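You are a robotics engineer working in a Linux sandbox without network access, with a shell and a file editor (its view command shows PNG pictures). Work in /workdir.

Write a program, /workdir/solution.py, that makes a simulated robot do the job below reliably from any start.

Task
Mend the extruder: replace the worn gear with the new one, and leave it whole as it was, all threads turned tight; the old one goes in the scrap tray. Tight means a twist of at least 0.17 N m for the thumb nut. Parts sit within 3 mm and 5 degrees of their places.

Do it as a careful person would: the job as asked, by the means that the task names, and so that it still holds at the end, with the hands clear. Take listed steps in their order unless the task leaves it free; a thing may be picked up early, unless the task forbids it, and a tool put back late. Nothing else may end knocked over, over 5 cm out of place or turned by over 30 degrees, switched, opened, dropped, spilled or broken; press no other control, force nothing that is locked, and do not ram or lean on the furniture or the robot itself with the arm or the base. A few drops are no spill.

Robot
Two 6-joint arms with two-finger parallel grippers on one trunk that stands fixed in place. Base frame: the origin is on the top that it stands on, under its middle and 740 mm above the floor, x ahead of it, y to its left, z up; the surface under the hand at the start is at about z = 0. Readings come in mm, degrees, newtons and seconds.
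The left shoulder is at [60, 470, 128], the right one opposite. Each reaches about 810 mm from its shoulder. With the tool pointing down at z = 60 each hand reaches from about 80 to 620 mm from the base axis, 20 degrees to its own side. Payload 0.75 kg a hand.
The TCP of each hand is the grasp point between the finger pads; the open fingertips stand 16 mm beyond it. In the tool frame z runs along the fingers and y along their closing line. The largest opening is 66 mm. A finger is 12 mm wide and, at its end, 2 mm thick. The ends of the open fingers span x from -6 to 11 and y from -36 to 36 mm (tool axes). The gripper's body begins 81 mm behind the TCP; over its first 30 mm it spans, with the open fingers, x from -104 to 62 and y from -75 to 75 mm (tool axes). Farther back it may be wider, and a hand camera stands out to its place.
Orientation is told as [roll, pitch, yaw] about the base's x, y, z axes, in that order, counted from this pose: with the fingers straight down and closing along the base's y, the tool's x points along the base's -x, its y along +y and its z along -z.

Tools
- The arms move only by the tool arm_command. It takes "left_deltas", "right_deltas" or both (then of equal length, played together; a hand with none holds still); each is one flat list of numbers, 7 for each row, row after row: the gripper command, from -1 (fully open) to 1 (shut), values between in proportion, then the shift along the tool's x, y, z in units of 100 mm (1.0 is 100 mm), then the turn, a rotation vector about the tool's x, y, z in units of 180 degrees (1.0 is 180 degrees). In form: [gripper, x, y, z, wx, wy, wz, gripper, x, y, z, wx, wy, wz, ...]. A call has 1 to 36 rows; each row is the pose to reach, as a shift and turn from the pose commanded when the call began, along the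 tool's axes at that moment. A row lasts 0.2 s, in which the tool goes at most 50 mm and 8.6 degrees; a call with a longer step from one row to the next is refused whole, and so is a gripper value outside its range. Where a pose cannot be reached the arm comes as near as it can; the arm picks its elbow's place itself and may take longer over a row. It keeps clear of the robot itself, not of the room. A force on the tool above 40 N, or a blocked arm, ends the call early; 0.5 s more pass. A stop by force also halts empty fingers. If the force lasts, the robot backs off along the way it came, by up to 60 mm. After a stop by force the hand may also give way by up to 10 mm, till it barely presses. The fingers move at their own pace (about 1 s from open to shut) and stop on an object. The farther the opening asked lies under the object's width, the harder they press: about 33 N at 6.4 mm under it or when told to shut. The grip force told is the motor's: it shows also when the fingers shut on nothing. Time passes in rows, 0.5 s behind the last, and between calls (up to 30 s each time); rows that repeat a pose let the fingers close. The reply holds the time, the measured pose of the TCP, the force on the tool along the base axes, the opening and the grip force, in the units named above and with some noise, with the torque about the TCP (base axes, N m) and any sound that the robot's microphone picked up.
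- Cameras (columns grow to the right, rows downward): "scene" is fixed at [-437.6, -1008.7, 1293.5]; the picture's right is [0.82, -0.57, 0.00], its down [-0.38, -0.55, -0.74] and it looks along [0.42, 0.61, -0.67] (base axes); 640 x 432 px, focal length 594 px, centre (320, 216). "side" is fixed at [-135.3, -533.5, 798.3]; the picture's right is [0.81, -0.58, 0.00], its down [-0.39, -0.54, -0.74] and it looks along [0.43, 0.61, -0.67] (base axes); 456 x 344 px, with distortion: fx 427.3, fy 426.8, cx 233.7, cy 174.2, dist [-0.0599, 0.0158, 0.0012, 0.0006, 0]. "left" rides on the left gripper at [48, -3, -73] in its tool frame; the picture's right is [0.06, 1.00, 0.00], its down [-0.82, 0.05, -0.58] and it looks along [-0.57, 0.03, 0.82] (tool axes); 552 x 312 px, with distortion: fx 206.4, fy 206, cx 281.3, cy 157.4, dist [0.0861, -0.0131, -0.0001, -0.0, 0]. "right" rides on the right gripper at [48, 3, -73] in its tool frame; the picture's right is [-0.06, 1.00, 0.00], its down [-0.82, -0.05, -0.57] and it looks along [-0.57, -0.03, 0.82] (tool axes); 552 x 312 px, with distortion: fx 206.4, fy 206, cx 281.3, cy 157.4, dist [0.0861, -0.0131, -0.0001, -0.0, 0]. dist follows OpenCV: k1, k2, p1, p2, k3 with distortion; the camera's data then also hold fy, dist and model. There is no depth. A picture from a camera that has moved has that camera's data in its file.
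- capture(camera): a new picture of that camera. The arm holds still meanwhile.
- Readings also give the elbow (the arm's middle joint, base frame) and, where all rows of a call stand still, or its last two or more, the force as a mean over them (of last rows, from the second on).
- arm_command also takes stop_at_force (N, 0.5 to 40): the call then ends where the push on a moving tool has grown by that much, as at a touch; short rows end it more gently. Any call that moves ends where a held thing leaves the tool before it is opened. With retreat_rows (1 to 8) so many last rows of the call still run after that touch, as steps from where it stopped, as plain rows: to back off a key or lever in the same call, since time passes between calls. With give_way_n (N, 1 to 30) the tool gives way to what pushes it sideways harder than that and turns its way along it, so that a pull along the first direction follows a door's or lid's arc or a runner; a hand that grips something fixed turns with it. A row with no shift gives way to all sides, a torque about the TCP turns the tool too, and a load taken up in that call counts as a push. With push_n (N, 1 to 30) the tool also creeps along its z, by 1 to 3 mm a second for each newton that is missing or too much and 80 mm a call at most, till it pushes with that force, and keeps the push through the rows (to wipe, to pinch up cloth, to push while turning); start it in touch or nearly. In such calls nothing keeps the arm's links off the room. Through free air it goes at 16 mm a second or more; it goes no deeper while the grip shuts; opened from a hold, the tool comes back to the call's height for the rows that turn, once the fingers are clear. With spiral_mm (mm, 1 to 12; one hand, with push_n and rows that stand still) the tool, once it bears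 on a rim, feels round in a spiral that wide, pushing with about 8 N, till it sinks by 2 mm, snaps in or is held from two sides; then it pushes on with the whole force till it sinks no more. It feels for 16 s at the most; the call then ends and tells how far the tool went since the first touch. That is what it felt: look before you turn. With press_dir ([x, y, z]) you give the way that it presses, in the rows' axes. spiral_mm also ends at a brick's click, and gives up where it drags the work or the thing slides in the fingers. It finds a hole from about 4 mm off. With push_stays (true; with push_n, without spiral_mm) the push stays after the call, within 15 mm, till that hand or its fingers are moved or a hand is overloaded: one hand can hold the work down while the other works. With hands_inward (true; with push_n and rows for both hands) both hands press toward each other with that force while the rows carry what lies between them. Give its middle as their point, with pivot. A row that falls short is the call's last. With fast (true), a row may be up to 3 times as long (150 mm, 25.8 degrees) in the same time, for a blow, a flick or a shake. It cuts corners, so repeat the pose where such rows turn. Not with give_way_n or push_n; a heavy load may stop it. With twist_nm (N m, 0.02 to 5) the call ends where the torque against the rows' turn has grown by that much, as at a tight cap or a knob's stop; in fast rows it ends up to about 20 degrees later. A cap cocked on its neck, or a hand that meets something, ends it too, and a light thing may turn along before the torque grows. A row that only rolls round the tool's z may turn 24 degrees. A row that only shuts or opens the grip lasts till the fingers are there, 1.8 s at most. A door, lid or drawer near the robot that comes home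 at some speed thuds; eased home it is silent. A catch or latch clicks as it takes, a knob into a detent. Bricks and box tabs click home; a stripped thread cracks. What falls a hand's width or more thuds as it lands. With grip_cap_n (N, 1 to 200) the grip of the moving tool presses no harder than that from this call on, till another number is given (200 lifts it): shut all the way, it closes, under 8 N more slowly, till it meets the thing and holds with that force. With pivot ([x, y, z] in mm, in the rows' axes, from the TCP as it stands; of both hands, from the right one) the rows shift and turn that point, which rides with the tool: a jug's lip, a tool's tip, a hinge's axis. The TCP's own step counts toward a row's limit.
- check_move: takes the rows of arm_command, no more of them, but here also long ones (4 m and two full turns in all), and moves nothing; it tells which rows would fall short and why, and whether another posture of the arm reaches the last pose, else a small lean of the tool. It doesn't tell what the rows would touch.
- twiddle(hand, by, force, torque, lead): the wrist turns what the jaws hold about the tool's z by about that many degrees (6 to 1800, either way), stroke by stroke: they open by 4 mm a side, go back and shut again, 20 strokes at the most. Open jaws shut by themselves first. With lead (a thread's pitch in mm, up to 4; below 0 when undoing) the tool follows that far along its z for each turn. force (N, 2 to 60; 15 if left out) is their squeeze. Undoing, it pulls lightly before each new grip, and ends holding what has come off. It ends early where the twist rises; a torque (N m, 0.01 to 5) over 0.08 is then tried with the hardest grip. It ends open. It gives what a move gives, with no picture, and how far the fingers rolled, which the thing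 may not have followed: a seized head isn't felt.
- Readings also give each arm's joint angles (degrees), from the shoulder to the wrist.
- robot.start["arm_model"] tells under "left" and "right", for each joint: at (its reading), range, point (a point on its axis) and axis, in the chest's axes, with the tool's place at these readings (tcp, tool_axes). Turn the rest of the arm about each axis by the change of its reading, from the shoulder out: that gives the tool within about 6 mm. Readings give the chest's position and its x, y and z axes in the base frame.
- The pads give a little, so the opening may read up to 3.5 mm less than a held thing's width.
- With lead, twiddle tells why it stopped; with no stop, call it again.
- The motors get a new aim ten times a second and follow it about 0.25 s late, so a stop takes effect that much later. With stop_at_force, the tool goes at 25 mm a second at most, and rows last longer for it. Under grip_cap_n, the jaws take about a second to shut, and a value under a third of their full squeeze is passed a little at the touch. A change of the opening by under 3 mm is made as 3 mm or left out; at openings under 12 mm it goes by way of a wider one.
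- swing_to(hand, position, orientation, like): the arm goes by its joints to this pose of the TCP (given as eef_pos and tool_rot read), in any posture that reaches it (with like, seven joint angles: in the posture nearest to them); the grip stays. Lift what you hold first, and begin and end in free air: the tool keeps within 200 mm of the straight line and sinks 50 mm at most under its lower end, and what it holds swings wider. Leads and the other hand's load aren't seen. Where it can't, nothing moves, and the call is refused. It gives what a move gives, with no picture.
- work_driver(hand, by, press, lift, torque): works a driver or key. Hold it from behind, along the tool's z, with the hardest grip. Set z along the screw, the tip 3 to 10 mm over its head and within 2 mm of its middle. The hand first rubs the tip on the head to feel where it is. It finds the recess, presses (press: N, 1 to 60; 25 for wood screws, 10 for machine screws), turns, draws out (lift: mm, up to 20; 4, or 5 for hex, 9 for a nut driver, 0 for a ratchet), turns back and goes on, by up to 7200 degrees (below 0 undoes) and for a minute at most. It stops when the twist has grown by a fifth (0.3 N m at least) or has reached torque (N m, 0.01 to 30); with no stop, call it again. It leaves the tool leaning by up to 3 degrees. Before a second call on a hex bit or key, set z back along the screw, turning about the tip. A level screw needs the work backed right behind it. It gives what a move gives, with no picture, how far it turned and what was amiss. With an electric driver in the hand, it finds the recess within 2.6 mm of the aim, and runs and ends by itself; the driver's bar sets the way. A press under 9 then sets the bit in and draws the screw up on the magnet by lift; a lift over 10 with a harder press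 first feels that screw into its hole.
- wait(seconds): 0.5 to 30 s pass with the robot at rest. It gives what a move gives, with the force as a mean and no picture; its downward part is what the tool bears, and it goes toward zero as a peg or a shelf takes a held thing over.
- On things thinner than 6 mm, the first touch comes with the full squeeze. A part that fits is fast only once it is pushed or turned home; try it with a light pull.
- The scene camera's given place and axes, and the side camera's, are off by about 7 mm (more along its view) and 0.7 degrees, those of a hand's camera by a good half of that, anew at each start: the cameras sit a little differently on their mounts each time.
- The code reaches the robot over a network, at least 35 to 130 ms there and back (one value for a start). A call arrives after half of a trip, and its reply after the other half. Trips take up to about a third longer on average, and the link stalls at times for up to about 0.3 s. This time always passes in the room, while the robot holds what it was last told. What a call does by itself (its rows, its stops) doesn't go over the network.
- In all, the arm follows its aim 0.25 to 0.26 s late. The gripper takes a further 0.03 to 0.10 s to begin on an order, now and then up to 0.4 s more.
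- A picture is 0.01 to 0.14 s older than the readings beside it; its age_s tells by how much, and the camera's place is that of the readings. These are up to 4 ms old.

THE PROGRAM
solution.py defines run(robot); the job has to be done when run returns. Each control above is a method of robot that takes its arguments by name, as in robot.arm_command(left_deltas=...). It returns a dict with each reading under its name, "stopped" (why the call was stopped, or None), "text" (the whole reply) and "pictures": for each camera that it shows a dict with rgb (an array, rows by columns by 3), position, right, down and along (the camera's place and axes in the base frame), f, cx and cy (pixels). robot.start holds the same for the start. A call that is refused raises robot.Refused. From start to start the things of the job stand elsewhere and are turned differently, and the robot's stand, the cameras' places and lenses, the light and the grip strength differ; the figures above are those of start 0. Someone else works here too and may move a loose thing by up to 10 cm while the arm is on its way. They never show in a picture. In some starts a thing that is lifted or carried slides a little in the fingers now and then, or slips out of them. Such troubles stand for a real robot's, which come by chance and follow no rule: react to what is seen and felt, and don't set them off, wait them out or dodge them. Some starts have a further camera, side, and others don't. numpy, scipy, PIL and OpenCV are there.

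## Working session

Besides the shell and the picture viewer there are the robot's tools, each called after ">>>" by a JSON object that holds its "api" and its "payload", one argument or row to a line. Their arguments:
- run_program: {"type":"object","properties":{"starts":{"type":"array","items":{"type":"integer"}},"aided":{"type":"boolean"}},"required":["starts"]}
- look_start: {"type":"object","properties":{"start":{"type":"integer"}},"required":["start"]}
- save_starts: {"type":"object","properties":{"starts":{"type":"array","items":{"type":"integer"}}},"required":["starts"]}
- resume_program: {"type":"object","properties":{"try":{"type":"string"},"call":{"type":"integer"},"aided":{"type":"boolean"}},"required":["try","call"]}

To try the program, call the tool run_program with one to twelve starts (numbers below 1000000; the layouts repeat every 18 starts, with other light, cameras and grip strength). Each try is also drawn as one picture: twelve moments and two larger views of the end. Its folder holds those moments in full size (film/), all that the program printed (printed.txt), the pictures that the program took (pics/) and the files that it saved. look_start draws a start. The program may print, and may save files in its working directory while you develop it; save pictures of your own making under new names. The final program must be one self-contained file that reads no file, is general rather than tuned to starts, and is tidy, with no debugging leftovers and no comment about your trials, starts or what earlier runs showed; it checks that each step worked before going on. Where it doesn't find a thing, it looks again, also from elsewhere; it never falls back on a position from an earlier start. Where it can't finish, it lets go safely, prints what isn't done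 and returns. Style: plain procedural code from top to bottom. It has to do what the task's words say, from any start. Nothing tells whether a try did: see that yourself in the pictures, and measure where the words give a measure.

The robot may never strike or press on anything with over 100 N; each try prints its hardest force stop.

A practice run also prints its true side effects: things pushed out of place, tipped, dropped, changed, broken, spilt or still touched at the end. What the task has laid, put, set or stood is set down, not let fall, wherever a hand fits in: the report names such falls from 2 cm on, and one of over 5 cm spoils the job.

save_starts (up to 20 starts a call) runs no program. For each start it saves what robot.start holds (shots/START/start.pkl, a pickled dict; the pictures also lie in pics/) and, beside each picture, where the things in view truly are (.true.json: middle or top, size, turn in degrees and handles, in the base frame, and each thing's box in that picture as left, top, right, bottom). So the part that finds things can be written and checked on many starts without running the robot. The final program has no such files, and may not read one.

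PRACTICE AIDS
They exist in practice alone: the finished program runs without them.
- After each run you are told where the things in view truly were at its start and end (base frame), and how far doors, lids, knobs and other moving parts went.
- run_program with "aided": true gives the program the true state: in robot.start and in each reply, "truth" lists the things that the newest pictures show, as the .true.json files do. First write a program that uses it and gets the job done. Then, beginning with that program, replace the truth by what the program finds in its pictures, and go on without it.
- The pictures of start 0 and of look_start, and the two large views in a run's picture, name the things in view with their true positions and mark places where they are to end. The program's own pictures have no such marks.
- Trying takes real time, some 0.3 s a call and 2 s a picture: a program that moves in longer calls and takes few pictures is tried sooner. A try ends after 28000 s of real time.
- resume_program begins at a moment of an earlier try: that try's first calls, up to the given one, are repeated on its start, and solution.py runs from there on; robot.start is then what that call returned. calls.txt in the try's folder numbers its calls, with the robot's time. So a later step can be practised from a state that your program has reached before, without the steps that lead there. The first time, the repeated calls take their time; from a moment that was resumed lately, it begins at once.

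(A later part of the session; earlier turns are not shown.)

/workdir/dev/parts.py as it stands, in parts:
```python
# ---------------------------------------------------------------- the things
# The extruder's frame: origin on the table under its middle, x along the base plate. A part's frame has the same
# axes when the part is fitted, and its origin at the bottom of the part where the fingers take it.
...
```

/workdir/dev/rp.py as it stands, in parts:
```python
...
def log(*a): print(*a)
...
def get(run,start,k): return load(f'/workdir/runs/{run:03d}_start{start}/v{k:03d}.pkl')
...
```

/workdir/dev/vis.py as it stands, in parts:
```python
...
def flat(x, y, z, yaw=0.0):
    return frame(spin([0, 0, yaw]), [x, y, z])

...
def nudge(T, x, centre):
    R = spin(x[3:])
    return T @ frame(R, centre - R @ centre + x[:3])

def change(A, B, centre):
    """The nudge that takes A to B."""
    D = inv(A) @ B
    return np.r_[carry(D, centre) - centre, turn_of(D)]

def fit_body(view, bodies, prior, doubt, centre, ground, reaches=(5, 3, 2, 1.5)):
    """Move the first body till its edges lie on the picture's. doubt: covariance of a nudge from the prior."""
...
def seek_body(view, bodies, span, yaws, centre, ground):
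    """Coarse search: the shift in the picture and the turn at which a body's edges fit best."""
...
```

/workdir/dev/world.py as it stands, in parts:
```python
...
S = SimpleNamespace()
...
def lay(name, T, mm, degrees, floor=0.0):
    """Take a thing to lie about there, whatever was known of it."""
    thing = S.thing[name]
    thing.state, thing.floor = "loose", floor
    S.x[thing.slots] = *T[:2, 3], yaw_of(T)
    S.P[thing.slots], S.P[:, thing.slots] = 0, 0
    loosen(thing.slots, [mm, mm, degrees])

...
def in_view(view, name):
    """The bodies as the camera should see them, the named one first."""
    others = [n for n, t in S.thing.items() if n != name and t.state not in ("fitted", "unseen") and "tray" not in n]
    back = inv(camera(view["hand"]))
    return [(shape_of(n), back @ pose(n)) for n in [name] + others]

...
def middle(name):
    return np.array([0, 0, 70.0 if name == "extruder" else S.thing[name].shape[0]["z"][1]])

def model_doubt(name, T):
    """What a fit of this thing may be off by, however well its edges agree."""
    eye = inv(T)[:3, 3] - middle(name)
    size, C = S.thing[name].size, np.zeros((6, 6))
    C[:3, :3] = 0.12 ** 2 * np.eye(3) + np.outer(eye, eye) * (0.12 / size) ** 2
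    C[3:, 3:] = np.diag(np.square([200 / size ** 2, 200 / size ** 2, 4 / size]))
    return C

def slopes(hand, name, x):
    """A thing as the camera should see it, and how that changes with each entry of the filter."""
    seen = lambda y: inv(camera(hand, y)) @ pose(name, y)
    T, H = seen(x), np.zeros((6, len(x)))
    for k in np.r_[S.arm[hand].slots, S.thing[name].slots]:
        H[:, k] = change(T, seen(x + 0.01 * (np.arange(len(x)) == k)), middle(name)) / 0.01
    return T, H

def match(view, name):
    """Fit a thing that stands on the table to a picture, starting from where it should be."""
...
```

View /workdir/pics/m.png

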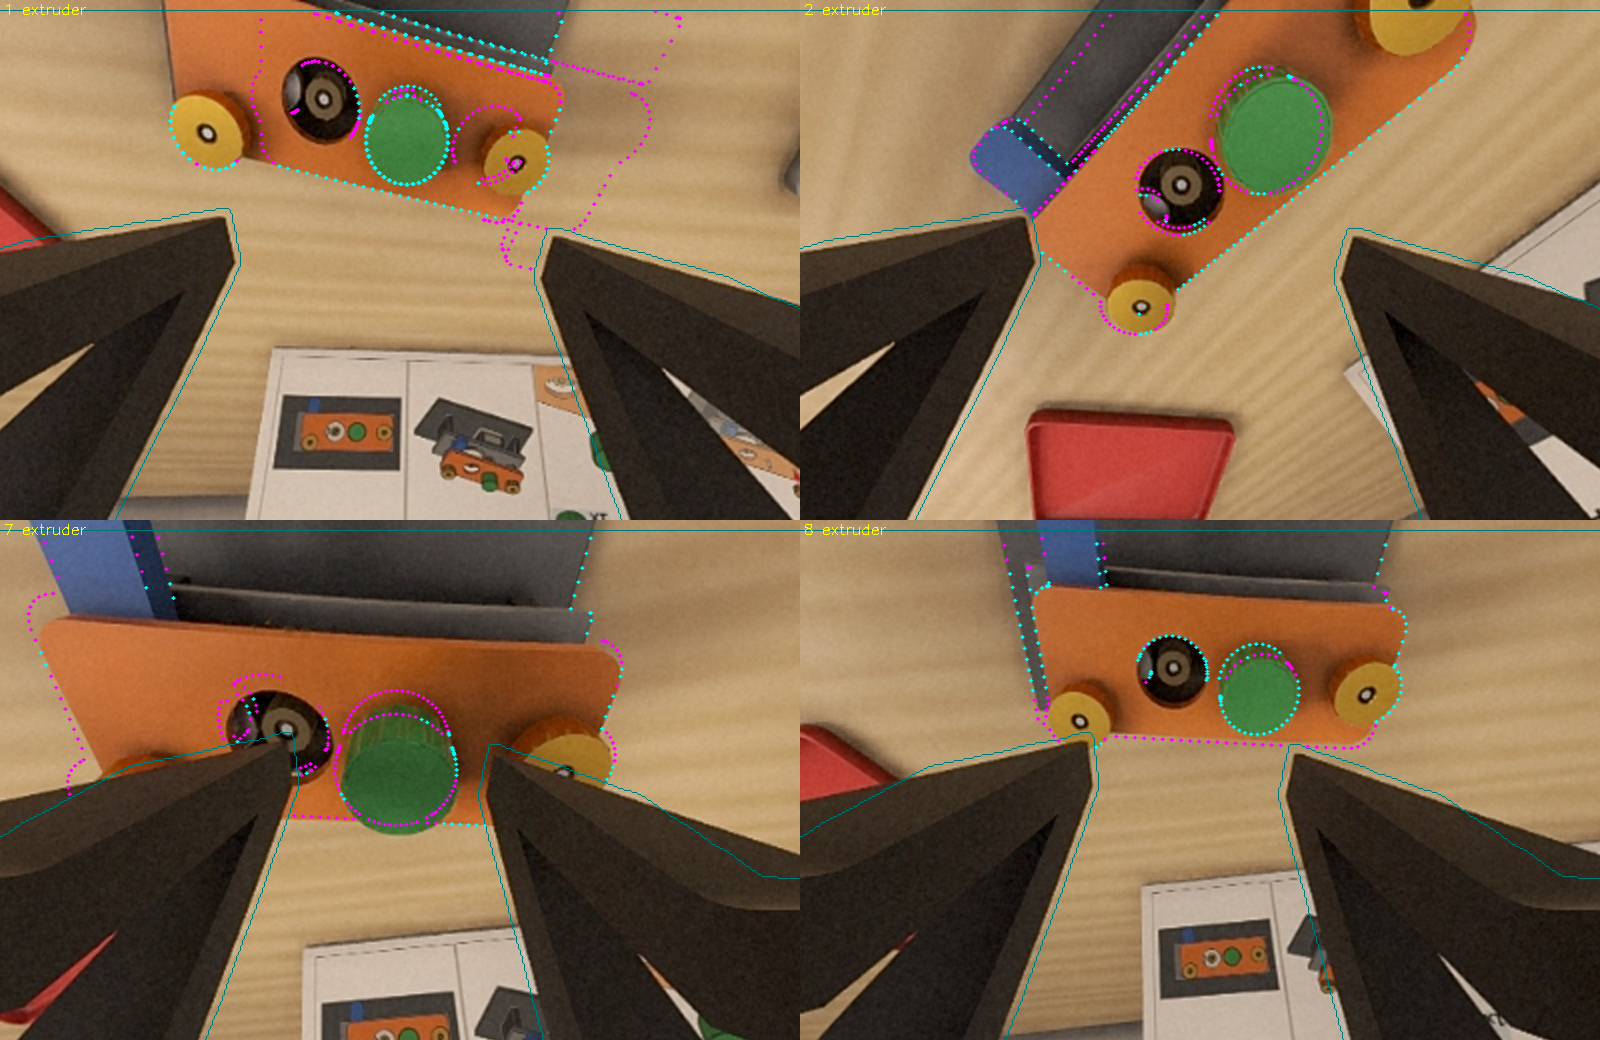

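```bash
cd /workdir; cat > dev/t16.py <<'E'
from rp import *
import time,re
for s in (0,1,2,3,5,7,11,14,15,17):
    g=[float(m) for m in re.findall(r'extruder ok good (\S+)',open(f'/workdir/runs/019_start{s}/log.txt').read())]
    print(s,len(g),np.percentile(g,[0,5,25,50,75]),g[:5])
v=get(19,4,1)
print(S.x[:12],S.thing['extruder'].state,S.x[24:27])
for T0 in [flat(310,65,0,-103),flat(321,92,0,-97.5)]:
    lay('extruder',T0,8,5)
    T,H=slopes('left','extruder',S.x);C=H@S.P@H.T+model_doubt('extruder',T)
    print(np.sqrt(np.diag(C)))
    t=time.time();f=match(v,'extruder');print(f['good'],f['count'],change(T,f['T'],middle('extruder')),time.time()-t)
    rng=np.random.default_rng(0)
    for k in range(12):
        x=rng.multivariate_normal(np.zeros(6),C)
        b=in_view(v,'extruder');b[0]=(b[0][0],nudge(T,x,middle('extruder')))
        t=time.time()
        b[0]=(b[0][0],seek_body(v,b,50,3*np.arange(-3,4),middle('extruder'),'table'));t1=time.time()-t
        f=fit_body(v,b,T,C,middle('extruder'),'table',(8,5,3,2,1.5))
        print('  ',x,round(f['good'],2),f['count'],change(T,f['T'],middle('extruder')),round(t1,2),round(time.time()-t,2))
E
cd dev; python3 t16.py
```

```text
0 50 [0.61 0.72 0.81 0.86 0.9 ] [0.97, 0.97, 0.9, 0.93, 0.86]
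1 54 [0.63 0.64 0.72 0.88 0.94] [0.96, 0.96, 0.91, 0.92, 0.89]
2 46 [0.66 0.69 0.84 0.91 0.94] [0.93, 0.93, 0.91, 0.93, 0.88]
3 46 [0.72 0.8  0.87 0.9  0.93] [0.94, 0.94, 0.91, 0.93, 0.96]
5 46 [0.64 0.72 0.8  0.89 0.92] [0.92, 0.92, 0.83, 0.91, 0.85]
7 54 [0.6  0.62 0.78 0.88 0.93] [0.93, 0.93, 0.92, 0.92, 0.9]
11 30 [0.68 0.77 0.88 0.93 0.95] [0.94, 0.94, 0.91, 0.93, 0.87]
14 37 [0.68 0.76 0.86 0.91 0.96] [0.97, 0.97, 0.91, 0.91, 0.91]
15 41 [0.62 0.72 0.83 0.89 0.94] [0.94, 0.94, 0.89, 0.93, 0.88]
17 39 [0.71 0.81 0.89 0.93 0.95] [0.94, 0.94, 0.9, 0.92, 0.93]
[0. 0. 0. 0. 0. 0. 0. 0. 0. 0. 0. 0.] loose [309.07  94.4   82.5 ]
[15.22 15.87  4.36  2.18  2.15  5.7 ]
0.5483870967741935 119 [-6.85 -4.4  -0.47  0.93  0.63  3.17] 0.36692357063293457
   [ 1.15  2.57  0.65 -0.66 -0.18  3.68] 0.93 165 [-6.36 -7.07  0.59 -3.64 -0.25  3.28] 0.2 0.33
   [-20.49  14.56  -6.73   0.15   2.35  -3.19] 0.55 119 [-6.85 -4.41 -0.46  0.93  0.64  3.17] 0.21 0.34
   [ 16.75 -33.08  -2.44  -3.69  -1.61  -8.43] 0.93 186 [-6.35 -7.18  0.69 -3.94 -0.25  3.34] 0.13 0.26
   [-17.59   0.4    4.37  -1.     1.26  -0.52] 0.93 165 [-6.36 -7.07  0.59 -3.63 -0.25  3.28] 0.22 0.35
   [-6.28 13.24 -4.14  0.46  0.93 -3.68] 0.55 119 [-6.85 -4.41 -0.46  0.93  0.64  3.17] 0.21 0.34
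   [  8.65 -13.92   2.76  -1.07  -0.48  -1.51] 0.94 192 [-6.34 -7.19  0.71 -3.97 -0.26  3.34] 0.19 0.33
   [ 5.23 -9.06  6.77 -3.06 -0.33  3.97] 0.94 192 [-6.34 -7.19  0.71 -3.97 -0.26  3.34] 0.19 0.32
   [-18.38  15.7   -2.22   2.09   4.98   2.36] 0.93 165 [-6.36 -7.07  0.59 -3.63 -0.25  3.28] 0.22 0.34
   [-28.4   19.73  -6.91   0.91   4.13   3.14] 0.55 119 [-6.85 -4.4  -0.46  0.93  0.63  3.17] 0.2 0.32
   [  1.58 -21.4    2.57  -3.3   -1.65   1.64] 0.94 192 [-6.34 -7.19  0.71 -3.97 -0.26  3.34] 0.16 0.28
   [19.3  -0.4  -0.5   0.52 -2.05  9.6 ] 0.93 165 [-6.36 -7.07  0.59 -3.63 -0.25  3.28] 0.18 0.3
   [-26.79  16.5  -11.01   0.42   4.55   4.61] 0.55 119 [-6.85 -4.4  -0.46  0.93  0.63  3.17] 0.2 0.33
[15.19 15.74  4.07  2.15  2.18  5.7 ]
0.5405405405405406 120 [ 21.08 -11.1   -0.52   0.87   0.41  -2.34] 0.3573415279388428
   [-1.28 -2.53 -0.52 -0.78 -0.6   3.61] 0.93 165 [ 21.2  -13.82   0.6   -3.66  -0.13  -2.23] 0.2 0.33
   [ 19.8  -15.1    5.35  -1.62  -2.83  -4.64] 0.93 183 [ 21.21 -13.92   0.7   -3.94  -0.11  -2.18] 0.19 0.32
   [-14.89  34.01   3.24   2.68   0.99  -6.22] 0.13 27 [-25.12 -11.26  -1.97  -1.75   4.36  -2.59] 0.2 0.34
   [17.09 -1.07 -5.16 -0.79 -2.37 -1.06] 0.56 121 [ 21.   -11.11  -0.51   0.9    0.49  -2.36] 0.18 0.31
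   [  5.59 -13.1    3.63  -1.41  -1.23  -4.58] 0.93 182 [ 21.21 -13.91   0.69  -3.92  -0.11  -2.18] 0.2 0.33
   [-7.99 14.19 -2.19  1.7   0.62 -0.5 ] 0.55 120 [ 21.   -11.12  -0.5    0.9    0.49  -2.36] 0.21 0.33
   [-5.11  9.3  -6.14 -0.16 -1.72  4.69] 0.55 119 [ 21.   -11.12  -0.47   0.92   0.49  -2.35] 0.2 0.33
   [ 17.72 -16.9    1.15   1.63  -2.98   0.91] 0.93 165 [ 21.2  -13.82   0.6   -3.66  -0.13  -2.23] 0.19 0.32
   [ 27.61 -21.05   5.12  -1.04  -3.91   1.16] 0.93 165 [ 21.2  -13.81   0.59  -3.63  -0.13  -2.24] 0.18 0.31
   [-0.58 21.42 -2.36  0.12 -0.19  2.83] 0.56 122 [ 21.   -11.12  -0.51   0.9    0.49  -2.36] 0.21 0.35
   [-18.81   0.8    1.6    0.05   2.39  10.24] 0.93 165 [ 21.2  -13.82   0.6   -3.66  -0.13  -2.23] 0.23 0.35
   [ 26.5  -17.89   9.18  -0.4   -4.13   2.81] 0.93 165 [ 21.2  -13.82   0.59  -3.65  -0.13  -2.23] 0.19 0.33
```

```bash
cd /workdir; for s in 11 15; do echo ---- $s; tail -22 runs/019_start$s/log.txt | cut -c1-170; done
```

```text
---- 11
527.4 r [ 85.4 139.7  50.7] F [1.4 2.7 2.8] Mz -0.02 q6 -66 w 33.8   
  v62 lever NO good 0.08 n 3 sur 0.2 d [-0.1 -0.1 -0.1  0.1  0.  -0. ]
!! the lever is not where it was
529.6 r [ 97.9 120.9 105.9] F [ 0.8  1.4 -5.4] Mz 0.08 q6 -66 w 33.8   
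533.5 r [115.9 101.1 158.7] F [15.9 22.2  6.6] Mz -0.07 q6 52 w 33.8   
534.5 r [115.9 101.1 158.9] F [14.5 21.5  5.4] Mz -0.04 q6 52 w 33.8   
  v63 lever ok good 0.94 n 29 sur 0.4 d [ 0.1  0.2 -0.1 -0.1 -0.1  0.1]
535.8 r [116.  101.  159.2] F [14.6 19.8  5.7] Mz -0.02 q6 52 w 33.8   
539.5 r [ 94.1 128.1  95.1] F [-6.7 -9.9 -0.1] Mz -0.03 q6 -56 w 33.8   
541.0 r [ 88.  138.5  49. ] F [-11.4 -16.1  -0.7] Mz -0.01 q6 -67 w 33.8   
  v64 lever NO good 0.11 n 4 sur 0.3 d [-0.2 -0.2 -0.1  0.  -0.  -0. ]
!! the lever is not where it was
543.2 r [101.1 119.  105.7] F [ 4.5  7.7 -3.7] Mz 0.07 q6 -67 w 33.8   
547.0 r [115. 101. 159.] F [14.6 22.1  6.4] Mz 0.03 q6 52 w 33.8   
548.1 r [115.1 101.  159.2] F [15.  21.7  5.4] Mz 0.0 q6 52 w 33.8   
  v65 lever ok good 0.87 n 27 sur 0.4 d [ 0.4  0.1 -0.  -0.1 -0.1  0.1]
549.3 r [115.2 100.8 159.3] F [13.6 19.8  5.2] Mz 0.03 q6 52 w 33.8   
553.0 r [ 91.6 129.3  94.5] F [-2.8 -4.   2.3] Mz -0.03 q6 -56 w 33.8   
554.5 r [ 86.8 138.7  48.6] F [-4.2 -6.6  1.1] Mz -0.02 q6 -67 w 33.8   
  v66 lever ok good 0.86 n 31 sur 4.0 d [ 2.1  0.8  2.7 -0.1 -0.4  0.2]
556.3 r [ 82.3 144.6  13.1] F [-5.5 -6.6  2.3] Mz -0.07 q6 -67 w 33.8   
  v67 lever ok good 0.96 n 25 sur 1.9 d [ 0.7  0.6  0.1 -0.4  0.1  0.2]
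---- 15
  v79 nut A ok good 0.72 n 13 sur 0.3 d [ 0.2  0.  -0.1  0.   0.1 -0. ]
!! the nut A doesn't go down to its seat
676.4 l [-62.9 -21.1 117.4] F [ -6.8  12.2 -17.2] Mz -0.06 q6 68 w 22.2   
677.4 l [-66.9 -12.  117.5] F [ -9.7  16.3 -10.4] Mz -0.03 q6 66 w 22.2   
678.4 l [-66.8  -6.8 116. ] F [-2.1  4.5  0.3] Mz -0.04 q6 65 w 22.2   
  v80 nut A ok good 0.64 n 14 sur 0.3 d [-0.2  0.  -0.2  0.   0.2  0. ]
  v80 extruder NO good 0.20 n 44 sur 1.2 d [ 0.6 -0.   0.2  0.  -0.  -1. ]
!! the extruder is not where it was
679.6 l [-66.9 -16.4 118.1] F [ -6.7  13.9 -14.7] Mz -0.03 q6 65 w 22.2   
681.3 l [ -5.2 -11.7 163.8] F [-7.8 13.4 -6.3] Mz 0.03 q6 68 w 0.0  stopped in row 3 (left hand): the held thing left the tool; the commanded pose is now the measured one
!! the nut A slipped out of the fingers
682.3 l [  0.2  -1.  176.5] F [-8.8 16.6 -7.4] Mz -0.05 q6 68 w 0.0   
  v81 extruder NO good 0.09 n 16 sur 1.8 d [ 1.4 -1.6  0.  -0.  -0.   0. ]
  v81 extruder NO good 0.36 n 75 sur 0.8 d [ 0.8  0.8  0.   0.  -0.   3.3]
  v81 extruder ok good 0.74 n 143 sur 2.7 d [20.6 -1.1 -0.5  0.  -0.   2.3]
  v81 extruder ok good 0.74 n 143 sur 2.7 d [20.6 -1.1 -0.5  0.  -0.   2.3]
685.0 l [-10.1   4.6 176.9] F [-5.7  9.7 -4. ] Mz 0.01 q6 68 w 36.1   
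687.6 l [-14.9  -8.3 123.6] F [ 4.4 -9.4 -1.7] Mz 0.02 q6 8 w 36.1   
689.0 l [-12.8  -7.7  86.6] F [ 1.2 -2.4  5. ] Mz 0.02 q6 8 w 36.1   
  v82 nut A NO good 0.00 n 0 sur 0.0 d [ 0. -0. -0.  0.  0.  0.]
690.6 l [-12.3  -7.4  86.6] F [ 1.2 -3.1  3.9] Mz 0.02 q6 8 w 36.1  stopped in row 5 (left hand): the force on the tool passed its limit at 55 N (the readings are from af
  v83 nut A NO good 0.00 n 0 sur 0.0 d [-0.  0. -0.  0.  0.  0.]
```

```bash
cd /workdir; echo ---- 11; grep -n "== put_on_newgear" -A22 runs/019_start11/log.txt | cut -c1-190; tail -3 runs/019_start11/calls.txt | cut -c1-400; echo ---- 15; grep -n "== put_on_cover" -A70 runs/019_start15/log.txt | cut -c1-170
```

```text
---- 11
351:== put_on_newgear 486.2
352-487.7 l [  4.8   0.3 115.2] F [ 0.5 -2.4 -5.4] Mz 0.01 q6 -1 w 33.8   
353-488.9 l [  2.3   0.1 125.3] F [-2.2  7.1 -5.3] Mz 0.04 q6 -1 w 33.8   
354-491.3 l [-50.  203.2 127. ] F [-11.7   9.7  -4.4] Mz 0.03 q6 -18 w 33.8   
355-493.0 l [-46.7 204.7  78.3] F [ 1.9 -1.1  4.3] Mz -0.05 q6 -18 w 33.8   
356-  v56 lever ok good 0.90 n 84 sur 1.0 d [-0.1  0.1  0.4  0.1  0.7  0. ]
357-495.0 l [-45.9 205.1  32.8] F [ 1.9 -1.4  5.6] Mz -0.03 q6 -18 w 33.8   
358-  v57 lever NO good 0.00 n 0 sur 0.0 d [ 0. -0. -0. -0. -0.  0.]
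359-!! the lever is not where it was
360-497.4 l [-47.4 203.3 118.7] F [ 0.  -0.8 -6. ] Mz -0.03 q6 -18 w 33.8   
361-499.8 l [-51.8 202.7 158.5] F [ 3.7 -3.6 -3.8] Mz 0.0 q6 41 w 33.8   
362-500.9 l [-51.8 202.8 158.9] F [ 4.6 -3.7 -3.2] Mz 0.01 q6 41 w 33.8   
363-  v58 lever NO good 0.00 n 0 sur 0.0 d [ 0. -0.  0.  0.  0.  0.]
364-  v58 lever ok good 0.94 n 30 sur 0.2 d [ 0.9 -0.1 -0.3 -0.  -0.1  0.1]
365-  v58 lever ok good 0.91 n 20 sur 2.2 d [ -0.8 -18.   -0.2  -0.1   0.    0.3]
366-  v58 lever ok good 0.94 n 30 sur 0.2 d [ 0.9 -0.1 -0.3 -0.  -0.1  0.1]
367-504.8 l [-271.6  113.3  246.9] F [ 6.7 -5.5  4.5] Mz 0.04 q6 36 w 33.8   
368-505.8 r [ 345.3 -119.1  249.4] F [-0.6  0.3 -0.8] Mz -0.01 q6 36 w 33.8   
369-509.8 r [ 95.6 130.   85.4] F [3.2 6.5 1.9] Mz -0.06 q6 -62 w 33.8   
370-511.6 r [ 88.5 141.1  44.9] F [-1.6 -3.2  0.8] Mz -0.04 q6 -67 w 33.8   
371-  v59 lever ok good 0.82 n 28 sur 1.9 d [-3.2  1.1 -2.2  0.   0.3  0.1]
372-513.5 r [ 82.1 149.7  12.1] F [-5.2 -9.1  1.3] Mz -0.01 q6 -67 w 33.8   
373-  v60 lever NO good 0.07 n 2 sur 0.3 d [-0.1 -0.2  0.1  0.  -0.   0. ]
350 554.6 s capture
351 556.3 s arm_command
352 556.4 s capture
---- 15
491:== put_on_cover 597.6
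492-599.0 l [ -8.6   0.  114.1] F [-2.4  5.1 -5. ] Mz -0.02 q6 -23 w 36.1   
493-600.1 l [-10.3  -0.9 127. ] F [-8.1 14.1 -5. ] Mz 0.03 q6 -23 w 36.1   
494-602.1 l [-148.7   76.8  117. ] F [ 10.3 -11.2   0.9] Mz 0.02 q6 -0 w 36.1   
495-603.5 l [-148.2   77.7   77. ] F [ 0.9 -1.5  4.7] Mz 0.0 q6 -0 w 36.1   
496-  v71 nut A ok good 1.00 n 43 sur 0.4 d [ 0.5 -0.1 -0.5  0.  -0.2 -0. ]
497-605.4 l [-146.3   79.    31.4] F [ 2.7 -1.   4.9] Mz 0.02 q6 -0 w 36.1   
498-  v72 nut A ok good 1.00 n 50 sur 1.2 d [-0.4 -0.1  0.2 -0.2  0.3  0. ]
499-606.7 l [-148.4   77.4   29.1] F [ 3.5 -5.6  0.9] Mz 0.01 q6 -0 w 36.1   
500-  v73 nut A ok good 0.98 n 49 sur 1.6 d [-0.  -0.2 -0.1 -1.1  0.1 -0. ]
501-608.6 l [-150.4   76.    12.9] F [ 1.1 -1.3  4. ] Mz 0.03 q6 -0 w 36.1   
502-  v74 nut A ok good 1.00 n 56 sur 0.6 d [-0.  -0.1  0.1 -0.2 -0.  -0. ]
503-609.9 l [-150.5   76.7    3.2] F [-2.6  3.   2.8] Mz 0.0 q6 -0 w 36.1   
504-611.1 l [-149.6   78.2    3.3] F [-2.7  3.2 -0.3] Mz 0.02 q6 -0 w 36.1   
505-612.2 l [-149.1   79.1    4.1] F [-3.4  3.9 -3.8] Mz 0.01 q6 -0 w 36.1   
506-613.4 l [-149.    79.     4.2] F [ 5.7 -5.3 -0.8] Mz 0.04 q6 -0 w 36.1   
507-614.6 l [-149.9   77.8    4.3] F [ 2.2 -1.3 -2.8] Mz -0.06 q6 0 w 36.1   
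508-615.8 l [-149.6   77.5    4.4] F [-2.1  1.2 -0.5] Mz -0.07 q6 -0 w 36.1   
509-617.0 l [-146.8   78.3    4.3] F [ 5.5 -4.3  0.1] Mz 0.05 q6 -0 w 36.1   
510-618.1 l [-149.1   76.3    4.3] F [-3.2  3.9 -1.4] Mz -0.02 q6 0 w 36.1   
511-619.3 l [-148.    78.1    4.4] F [ 3.3 -5.  -1. ] Mz 0.04 q6 0 w 36.1   
512-620.5 l [-149.4   78.7    4.4] F [-1.   0.8 -1.7] Mz -0.09 q6 -0 w 36.1   
513-621.5 l [-149.9   78.2    4.6] F [-0.6  0.1  0.2] Mz -0.02 q6 -0 w 22.7   
514-623.4 l [-152.5   75.5    9.7] F [ 1.3 -0.5 -7. ] Mz -0.05 q6 -0 w 23.5   
515-   lifted 5.103378147123664 of 8
516-625.0 l [-151.7   75.9   24.3] F [-0.2 -1.  -8. ] Mz -0.08 q6 -0 w 22.7   
517-  v75 nut A ok good 0.81 n 29 sur 2.0 d [-2.4  0.4 -0.7  0.2  0.8  0. ]
518-627.3 l [-153.5   74.9  117.3] F [-0.5  0.1 -7.2] Mz -0.04 q6 -0 w 22.7   
519-629.5 l [-68.8  -0.2 123.2] F [-6.3  9.9 -3.1] Mz 0.05 q6 65 w 22.7   
520-  v76 nut A ok good 0.94 n 34 sur 0.6 d [ 0.2 -0.1 -0.3  0.1  0.4  0. ]
521-  v76 extruder ok good 0.76 n 105 sur 1.5 d [-0.4 -0.3 -0.1 -0.1  0.3 -0.1]
522-630.9 l [-65.2   3.5 108.8] F [ 1.1 -1.7  4.2] Mz 0.02 q6 65 w 22.7   
523-632.0 l [-65.4   3.6 108.1] F [ 3.6 -3.1  4.9] Mz 0.04 q6 65 w 22.7   
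524-633.2 l [-65.4   3.4 108.2] F [  7.3 -11.9   4.2] Mz 0.05 q6 65 w 22.7   
525-634.4 l [-65.7   3.1 108.1] F [  6.4 -10.6   2. ] Mz -0.01 q6 65 w 22.7   
526-635.5 l [-66.5   2.5 107.9] F [  6.9 -11.8   4.2] Mz 0.0 q6 65 w 22.7   
527-  v77 nut A ok good 0.97 n 32 sur 0.4 d [ 0.2 -0.1 -0.2  0.1  0.3  0. ]
528-  v77 extruder ok good 0.79 n 91 sur 0.9 d [ 0.   0.1  0.2 -0.   0.1 -0. ]
529-637.0 l [-66.3   2.7 107.5] F [ 2.7 -3.3  4.9] Mz 0.02 q6 65 w 22.7   
530-638.1 l [-65.9   3.1 107.2] F [ 4.6 -5.6 10.3] Mz 0.04 q6 65 w 22.7   
531-639.3 l [-65.8   4.4 106.8] F [ 2.  -1.5  5.9] Mz 0.06 q6 65 w 22.4   
532-640.5 l [-65.7   4.3 106.8] F [ 6.5 -6.6  8.4] Mz 0.03 q6 65 w 22.4   
533-641.6 l [-65.9   3.6 107.1] F [1.1 2.3 2.6] Mz -0.01 q6 65 w 22.4   
534-642.8 l [-65.3   0.8 105.5] F [1.7 0.9 2.7] Mz -0.04 q6 65 w 22.4   
535-644.0 l [-65.9   0.5 103.9] F [ 0.9 -2.4  4.6] Mz 0.02 q6 65 w 22.4   
536-645.1 l [-65.7   0.9 102.4] F [ 3.8 -7.1  1.8] Mz -0.06 q6 65 w 22.4   
537-646.3 l [-66.1   0.9 101.6] F [-1.7  3.5 -0.7] Mz 0.0 q6 66 w 22.4   
538-   at [ 0.3 -1.4  9.9]
539-647.5 l [-66.5   0.7 100.4] F [-3.2  3.3  8.3] Mz 0.01 q6 66 w 22.4   
540-   at [-0.1 -1.6  8.7]
541-648.7 l [-66.5   0.7 100.4] F [ 1.  -2.8 10.3] Mz 0.03 q6 65 w 22.4   
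542-   at [-0.2 -1.6  8.7]
543-649.9 l [-66.5   0.7 100.4] F [-3.8  3.5  6.8] Mz 0.02 q6 65 w 22.4   
544-   at [-0.2 -1.6  8.7]
545-651.0 l [-66.6   0.9 100.4] F [-3.5  0.5  6.6] Mz 0.07 q6 66 w 22.4   
546-   at [-0.2 -1.3  8.8]
547-652.2 l [-66.3   3.1 100.3] F [-5.6  5.4  0.6] Mz 0.03 q6 65 w 22.2   
548-   at [0.2 0.8 8.6]
549-   stalled [0.2 0.8 8.6]
550-  v78 snap ok good 0.00 n 0 sur 0.0 d [0. 0. 0. 0. 0. 0.]
551-669.6 l [-66.    4.1  99.3] F [-0.6  6.5 11.7] Mz 0.03 q6 68 w 22.2 {'push_n': 6, 'spiral_mm': 3}  ['the left tool went since the first touch: [-0.6, 0.9, -1.1]']
552-671.8 l [-66.    4.1  99.4] F [-1.7  9.1  8.2] Mz 0.01 q6 68 w 22.2 {'push_n': 2}  
553-   seat [0.6 2.1 7.7]
554-673.8 l [-67.1   0.   99.9] F [-3.7 12.1 -8.5] Mz -0.05 q6 68 w 22.2   
555-   lifted 0.4806386632668591 of 7.305711623952959
556-675.4 l [-64.2  -8.8 107.3] F [ -5.5  10.6 -16.3] Mz -0.01 q6 68 w 22.2   
557-  v79 nut A ok good 0.72 n 13 sur 0.3 d [ 0.2  0.  -0.1  0.   0.1 -0. ]
558-!! the nut A doesn't go down to its seat
559-676.4 l [-62.9 -21.1 117.4] F [ -6.8  12.2 -17.2] Mz -0.06 q6 68 w 22.2   
560-677.4 l [-66.9 -12.  117.5] F [ -9.7  16.3 -10.4] Mz -0.03 q6 66 w 22.2   
561-678.4 l [-66.8  -6.8 116. ] F [-2.1  4.5  0.3] Mz -0.04 q6 65 w 22.2   
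```

```bash
cd /workdir; echo ---- 14; grep -nE '!!|==|stalled|seat|felt|phase| NO |down|lifted|stopped' runs/019_start14/log.txt | cut -c1-220 | tail -50
```

```text
---- 14
122:== take_off_nutA 173.6
174:   lifted 9.254048768571508 of 10
184:284.8 r [148.4 -74.    5.1] F [-0.8 -1.2 -1.8] Mz -0.05 q6 -13 w 22.0 {'stop_at_force': 3} stopped in row 5 (right hand): the force on the tool changed by as much as was asked; the commanded pose now lies on the row'
185:   down [ 259.2 -210.4    0.4]
189:== take_off_nutB 288.0
203:   lifted 16.484595941308612 of 25
208:312.2 r [  99.9 -143.5  131. ] F [-0.8 -1.9 -1.9] Mz 0.03 q6 2 w 0.0  stopped in row 8 (right hand): the held thing left the tool; the commanded pose is now the measured one ['heard: thud', 'stopped in row 8 (right h
209:!! the cover slipped out of the fingers
210:== take_off_cover 312.2
223:   lifted 25.507173715758015 of 34
233:340.3 r [ 219.8 -103.     1. ] F [ 0.6 -0.6 -1.4] Mz -0.06 q6 10 w 16.8 {'stop_at_force': 3} stopped in row 5 (right hand): the force on the tool changed by as much as was asked; the commanded pose now lies on the ro
234:   down [ 236.9 -287.8    0. ]
238:== take_off_lever 343.5
254:   lifted 15.578210377312132 of 23.5
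265:375.4 r [263.8  72.8  16.5] F [-1.5 -0.9 -0.8] Mz 0.02 q6 20 w 12.9 {'stop_at_force': 3} stopped in row 4 (right hand): the force on the tool changed by as much as was asked; the commanded pose now lies on the row's 
266:   down [ 422.1 -293.7    4.8]
269:  v44 worn gear NO good 0.09 n 6 sur 0.1 d [-0.1  0.3  0.  -0.   0.  -0. ]
270:== scrap_worngear 378.6
292:   lifted 6.102911896606635 of 8
302:418.0 l [ -76.8 -110.7   12.3] F [ 1.  -5.8 -0.5] Mz -0.04 q6 -7 w 12.6 {'stop_at_force': 3} stopped in row 5 (left hand): the force on the tool changed by as much as was asked; the commanded pose now lies on the row
303:   down [172.8   2.1   0.4]
331:   lifted 1.380392669969595 of 8
339:   phase -5.131004898534471 0.42835418151218263
388:   seat [ 0.2  0.1 -0.4]
393:== put_on_newgear 500.1
408:   lifted 6.658260010339475 of 8
461:   seat [-0.3  0.3 -0.1]
466:== put_on_lever 562.8
481:   lifted 4.973969138468888 of 8
512:!! the cover slipped out of the fingers
515:  v75 cover NO good 0.00 n 0 sur 0.0 d [-0. -0. -0.  0.  0.  0.]
517:  v76 cover NO good 0.00 n 0 sur 0.0 d [ 0.  0. -0.  0.  0.  0.]
519:  v77 cover NO good 0.00 n 0 sur 0.0 d [-0.  0.  0.  0.  0.  0.]
521:  v78 cover NO good 0.00 n 0 sur 0.0 d [ 0. -0. -0.  0.  0.  0.]
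532:!! the fingers can't get round the cover
535:  v79 cover NO good 0.00 n 0 sur 0.0 d [0. 0. 0. 0. 0. 0.]
537:  v80 cover NO good 0.00 n 0 sur 0.0 d [0. 0. 0. 0. 0. 0.]
539:  v81 cover NO good 0.00 n 0 sur 0.0 d [-0.  0.  0.  0.  0.  0.]
541:  v82 cover NO good 0.00 n 0 sur 0.0 d [ 0. -0.  0.  0.  0.  0.]
552:!! the fingers can't get round the cover
555:  v83 cover NO good 0.00 n 0 sur 0.0 d [-0.  0.  0.  0.  0.  0.]
557:  v84 cover NO good 0.00 n 0 sur 0.0 d [-0.  0. -0.  0.  0.  0.]
559:  v85 cover NO good 0.00 n 0 sur 0.0 d [0. 0. 0. 0. 0. 0.]
561:  v86 cover NO good 0.00 n 0 sur 0.0 d [-0.  0.  0.  0.  0.  0.]
572:!! the fingers can't get round the cover
575:  v87 cover NO good 0.00 n 0 sur 0.0 d [-0.  0.  0.  0.  0.  0.]
577:  v88 cover NO good 0.00 n 0 sur 0.0 d [ 0.  0. -0.  0.  0.  0.]
578:  v89 cover NO good 0.00 n 0 sur 0.0 d [ 0.  0. -0.  0.  0.  0.]
580:  v90 cover NO good 0.00 n 0 sur 0.0 d [ 0.  0. -0.  0.  0.  0.]
591:!! the fingers can't get round the cover
```

```bash
cd /workdir; echo ---- 17; grep -n "== put_on_cover" -A110 runs/019_start17/log.txt | cut -c1-150 | tail -92
```

```text
---- 17
522-619.6 l [-66.1  -1.8 124.1] F [-8.4  9.8 -3. ] Mz 0.0 q6 -18 w 22.8   
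523-  v83 nut A ok good 1.00 n 38 sur 0.5 d [-0.   0.   0.2 -0.2  0.6 -0. ]
524-  v83 extruder ok good 0.88 n 149 sur 0.9 d [0.1 0.3 0.1 0.  0.1 0.1]
525-621.0 l [-66.6  -0.5 107.9] F [0.1 0.  2.9] Mz -0.01 q6 -18 w 22.8   
526-622.2 l [-66.5  -1.1 104.4] F [ 2.5 -3.5  3.3] Mz 0.0 q6 -18 w 22.8   
527-623.3 l [-66.   -1.  104.3] F [ 0.7 -0.9 -0.1] Mz -0.06 q6 -18 w 22.8   
528-624.5 l [-65.6   0.6 103.7] F [ 5.8 -6.2  1.2] Mz -0.03 q6 -18 w 22.8   
529-625.7 l [-65.   -0.1 102.3] F [ 10.  -11.1  -0.1] Mz 0.03 q6 -19 w 22.8   
530-  v84 nut A ok good 1.00 n 35 sur 0.4 d [-0.1 -0.   0.2 -0.2  0.5 -0. ]
531-  v84 extruder ok good 0.78 n 198 sur 1.9 d [-0.  -0.4 -0.2  0.1  0.1  0. ]
532-627.1 l [-65.4  -0.3  99.3] F [  8.6 -11.1  -0.3] Mz -0.01 q6 -18 w 22.8   
533-628.2 l [-66.2  -0.7  97.9] F [ 10.6 -12.   -0.4] Mz 0.01 q6 -18 w 22.8   
534-629.4 l [-66.2  -0.7  98.2] F [ 1.6 -1.7 -5.5] Mz 0.03 q6 -18 w 22.8   
535-630.6 l [-66.7  -0.3  98.6] F [ 10.5 -12.7  -0.1] Mz 0.03 q6 -18 w 22.8   
536-631.7 l [-65.3   0.1  98.7] F [ 11.2 -12.2  -0.7] Mz 0.03 q6 -18 w 22.8   
537-632.9 l [-65.4   0.6  98.8] F [  8.2 -10.8  -1.1] Mz -0.01 q6 -18 w 22.8   
538-634.1 l [-65.3   0.1  99.1] F [ 4.8 -6.7 -3. ] Mz 0.0 q6 -18 w 22.8   
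539-635.2 l [-65.4  -0.1  99.4] F [ 5.  -6.6 -3.5] Mz 0.0 q6 -18 w 22.8   
540-636.4 l [-66.2  -0.8  96.8] F [  8.3 -12.6   1. ] Mz 0.01 q6 -19 w 22.8   
541-   at [-0.1 -1.   7.6]
542-637.6 l [-66.5  -0.4  96.3] F [ 0.7  0.3 -1.4] Mz 0.01 q6 -18 w 22.8   
543-   at [-0.5 -0.7  7. ]
544-639.7 l [-66.2   0.   94.5] F [ 4.9 -6.1  7.9] Mz 0.0 q6 -18 w 22.8 {'push_n': 2}  
545-   seat [-0.2 -0.2  5.3]
546-640.7 l [-66.1   0.5  92.2] F [ 3.9 -4.9  2.1] Mz -0.03 q6 -18 w 35.7   
547-642.6 l [-66.    0.3  92.1] F [-1.7  1.   1.1] Mz -0.02 q6 133 w 35.7   
548-643.8 l [-66.4  -1.   92.5] F [-2.3  2.6 -4.1] Mz 0.01 q6 134 w 35.7   
549-645.0 l [-65.8  -1.2  93.4] F [ 0.5  0.3 -4.6] Mz 0.03 q6 134 w 35.7   
550-646.1 l [-66.1  -0.2  94.3] F [-0.8 -0.5 -4. ] Mz 0.06 q6 133 w 35.7   
551-647.2 l [-66.2   0.6  95. ] F [-3.2  3.3  0.1] Mz 0.02 q6 133 w 22.8   
552-650.3 l [-66.7  -0.   95. ] F [ 2.3 -1.  -0.6] Mz 0.05 q6 -137 w 22.8 {'twist_nm': 0.15}  
553-651.3 l [-66.6   1.8  95.2] F [ 5.3 -5.6 -0.1] Mz 0.02 q6 -137 w 35.7   
554-654.5 l [-66.7   2.4  95.9] F [ 2.9 -3.2 -0.5] Mz 0.04 q6 133 w 35.7   
555-655.6 l [-65.9   1.8  96.1] F [-3.5  3.2 -0.6] Mz 0.0 q6 133 w 22.8   
556-658.8 l [-69.2   1.2  95.4] F [ 1.5 -0.7 -1.6] Mz 0.07 q6 -136 w 22.8 {'twist_nm': 0.15}  
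557-659.8 l [-67.5   1.3  95.6] F [-1.2  1.9 -4. ] Mz -0.02 q6 -137 w 35.7   
558-662.9 l [-66.4   3.2  95.8] F [ 3.5 -3.5 -0.8] Mz -0.01 q6 133 w 35.7   
559-663.9 l [-65.9   3.1  95.8] F [ 3.  -5.   0.7] Mz 0.02 q6 133 w 22.4   
560-668.2 l [-72.2   0.8  95.5] F [-0.3  3.4  0. ] Mz 0.01 q6 -136 w 22.1 {'twist_nm': 0.15}  
561-669.2 l [-66.9   2.4  95.7] F [-1.9  2.  -1.6] Mz -0.03 q6 -137 w 36.0   
562-672.4 l [-66.   2.  96.] F [-1.9  2.1 -1.7] Mz -0.02 q6 133 w 36.0   
563-673.5 l [-66.7   2.5  96.1] F [ 1.  -0.5  0.2] Mz -0.03 q6 134 w 21.8   
564-678.7 l [-75.    0.2  95.9] F [ 0.6  2.7 -0.5] Mz -0.01 q6 -136 w 21.4 {'twist_nm': 0.15}  
565-679.7 l [-65.8   2.4  95.9] F [ 1.9 -3.2  1.3] Mz 0.02 q6 -136 w 36.4   
566-683.2 l [-66.3   3.   95.7] F [ 0.3 -0.7  0.1] Mz -0.05 q6 133 w 36.4   
567-684.3 l [-67.1   3.7  95.9] F [-0.1  0.  -0.3] Mz 0.0 q6 133 w 20.1   
568-686.2 l [-57.2   4.   95.9] F [-1.3  2.7 -1.6] Mz -0.03 q6 61 w 0.0 {'twist_nm': 0.15} stopped in row 4 (left hand): the held thing left the tool;
569-687.5 l [-57.2   4.3  95.9] F [-2.3  1.8 -0.9] Mz 0.01 q6 61 w 36.0   
570-688.9 l [-57.2   5.2  95.9] F [ 3.9 -4.5  1.3] Mz -0.06 q6 133 w 36.0   
571-690.1 l [-57.5   4.8  95.7] F [ 1.4 -6.   7. ] Mz -0.02 q6 132 w 36.0   
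572-691.2 l [-76.   -5.3  91.3] F [ 0.  -0.2  2.5] Mz 0.02 q6 133 w 36.0   
573-692.4 l [-66.6  -1.8  89.2] F [-7.6  9.2 -0.8] Mz 0.0 q6 133 w 36.0   
574-693.6 l [-65.7   1.6  91.7] F [-5.2  6.1 -2.2] Mz 0.0 q6 132 w 36.0   
575-694.6 l [-70.9   2.2  92.3] F [-1.2  3.9  0.7] Mz 0.0 q6 132 w 22.1   
576-695.3 l [-70.6   2.   92.3] F [-1.5  4.1 -0.1] Mz 0.02 q6 128 w 22.1   
577-697.3 l [-70.4   1.8  92.3] F [-2.7  4.2  0.2] Mz 0.01 q6 124 w 22.1   
578-699.2 l [-70.3   1.7  92.6] F [ 5.2 -3.1  3.4] Mz 0.04 q6 121 w 22.1   
579-701.1 l [-70.    1.5  92.5] F [-0.3  1.   1.2] Mz -0.03 q6 116 w 22.1   
580-703.0 l [-69.9   1.4  92.5] F [ 1.9 -0.1  2.6] Mz 0.07 q6 112 w 22.1   
581-704.9 l [-69.7   0.9  92.2] F [1.6 0.7 2.6] Mz 0.03 q6 108 w 22.1   
582-   felt [0.03, 0.04, 0.04, 0.04, 0.05, 0.04] stroke 5
583-707.0 l [-65.6   2.6  92.1] F [ 0.6 -1.2  0.6] Mz 0.01 q6 108 w 36.0   
584-707.9 l [-65.4   2.9  92.1] F [-2.1  2.  -0.6] Mz -0.02 q6 133 w 36.0   
585-709.1 l [-68.9   4.5  92.5] F [-0.3  2.6  1. ] Mz -0.04 q6 133 w 20.1   
586-714.2 l [-80.4  -1.7  91.9] F [ 2.   3.6 -0.7] Mz -0.07 q6 -136 w 18.7 {'twist_nm': 0.15}  
587-715.2 l [-70.2   0.3  92.3] F [2.  0.  2.3] Mz 0.01 q6 -137 w 36.0   
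588-718.4 l [-64.8   3.5  92. ] F [ 0.5 -0.3  1.6] Mz -0.01 q6 133 w 35.7   
589-719.5 l [-65.5   4.   92. ] F [-2.8  3.9  0.5] Mz -0.03 q6 133 w 15.3   
590-720.7 l [-65.1   4.   92. ] F [-1.3  1.9  0.2] Mz 0.0 q6 133 w 36.0   
591-!! the fingers didn't shut on the nut A as they should
592-721.4 l [-65.1   4.   92. ] F [-1.2  0.9  0.2] Mz -0.01 q6 133 w 36.0   
593-722.2 l [-65.1   4.   92. ] F [-1.2  1.2  0.6] Mz 0.01 q6 133 w 36.0   
594-723.4 l [-65.5  -1.   92.9] F [-1.6  1.  -4.1] Mz 0.01 q6 133 w 36.0   
595-724.5 l [-66.2   0.3  94.4] F [ 3.5 -4.4 -1.3] Mz 0.0 q6 134 w 36.0   
596-725.7 l [-63.4   3.3  95.9] F [ 0.8 -3.  -3.5] Mz -0.02 q6 134 w 0.0   
597-726.9 l [-66.8   2.2  96.1] F [ 7.2 -8.3 -0.1] Mz -0.01 q6 134 w 36.0   
598-!! the fingers didn't shut on the nut A as they should
599-727.6 l [-66.8   2.2  96.1] F [ 7.3 -9.2  0.4] Mz 0.09 q6 134 w 36.0   
600-728.4 l [-66.7   2.1  96.2] F [  7.4 -10.1  -0.2] Mz 0.05 q6 134 w 36.0   
601-729.5 l [-65.7  -0.   95.1] F [ 1.8 -3.3 -0.5] Mz 0.03 q6 134 w 36.0   
602-730.7 l [-65.3  -1.7  96.3] F [-2.1  3.  -4.2] Mz 0.0 q6 134 w 36.0   
603-732.0 l [-66.2  -0.5  96.5] F [-0.6  0.5 -0.7] Mz 0.03 q6 134 w 36.0   
604-733.2 l [-64.2   2.9  96.4] F [ 1.8 -3.  -1.3] Mz 0.01 q6 134 w 0.0   
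605-734.5 l [-65.    1.5  96.8] F [-1.1  1.3 -1.1] Mz 0.01 q6 134 w 36.0   
606-!! the fingers didn't shut on the nut A as they should
607-735.3 l [-65.    1.5  96.9] F [-1.1  2.1 -2.5] Mz -0.01 q6 134 w 36.0   
608-736.0 l [-65.    1.5  96.9] F [ 1.  -1.9  0.2] Mz -0.03 q6 134 w 36.0   
609-737.2 l [-66.4  -0.3  95.2] F [ 6.5 -8.2  1.1] Mz 0.0 q6 134 w 36.0   
610-738.4 l [-65.9  -1.4  95.3] F [-0.1  0.4 -4. ] Mz 0.02 q6 134 w 36.0   
611-739.5 l [-66.8   0.3  98. ] F [-3.2  2.1 -3.5] Mz 0.0 q6 133 w 36.0   
612-740.7 l [-66.    0.5  97.2] F [ 1.6 -1.1 -0.5] Mz 0.01 q6 133 w 36.0   
613-741.9 l [-63.8   1.6  97.5] F [-0.1 -1.4 -0.8] Mz -0.05 q6 133 w 0.0   
```

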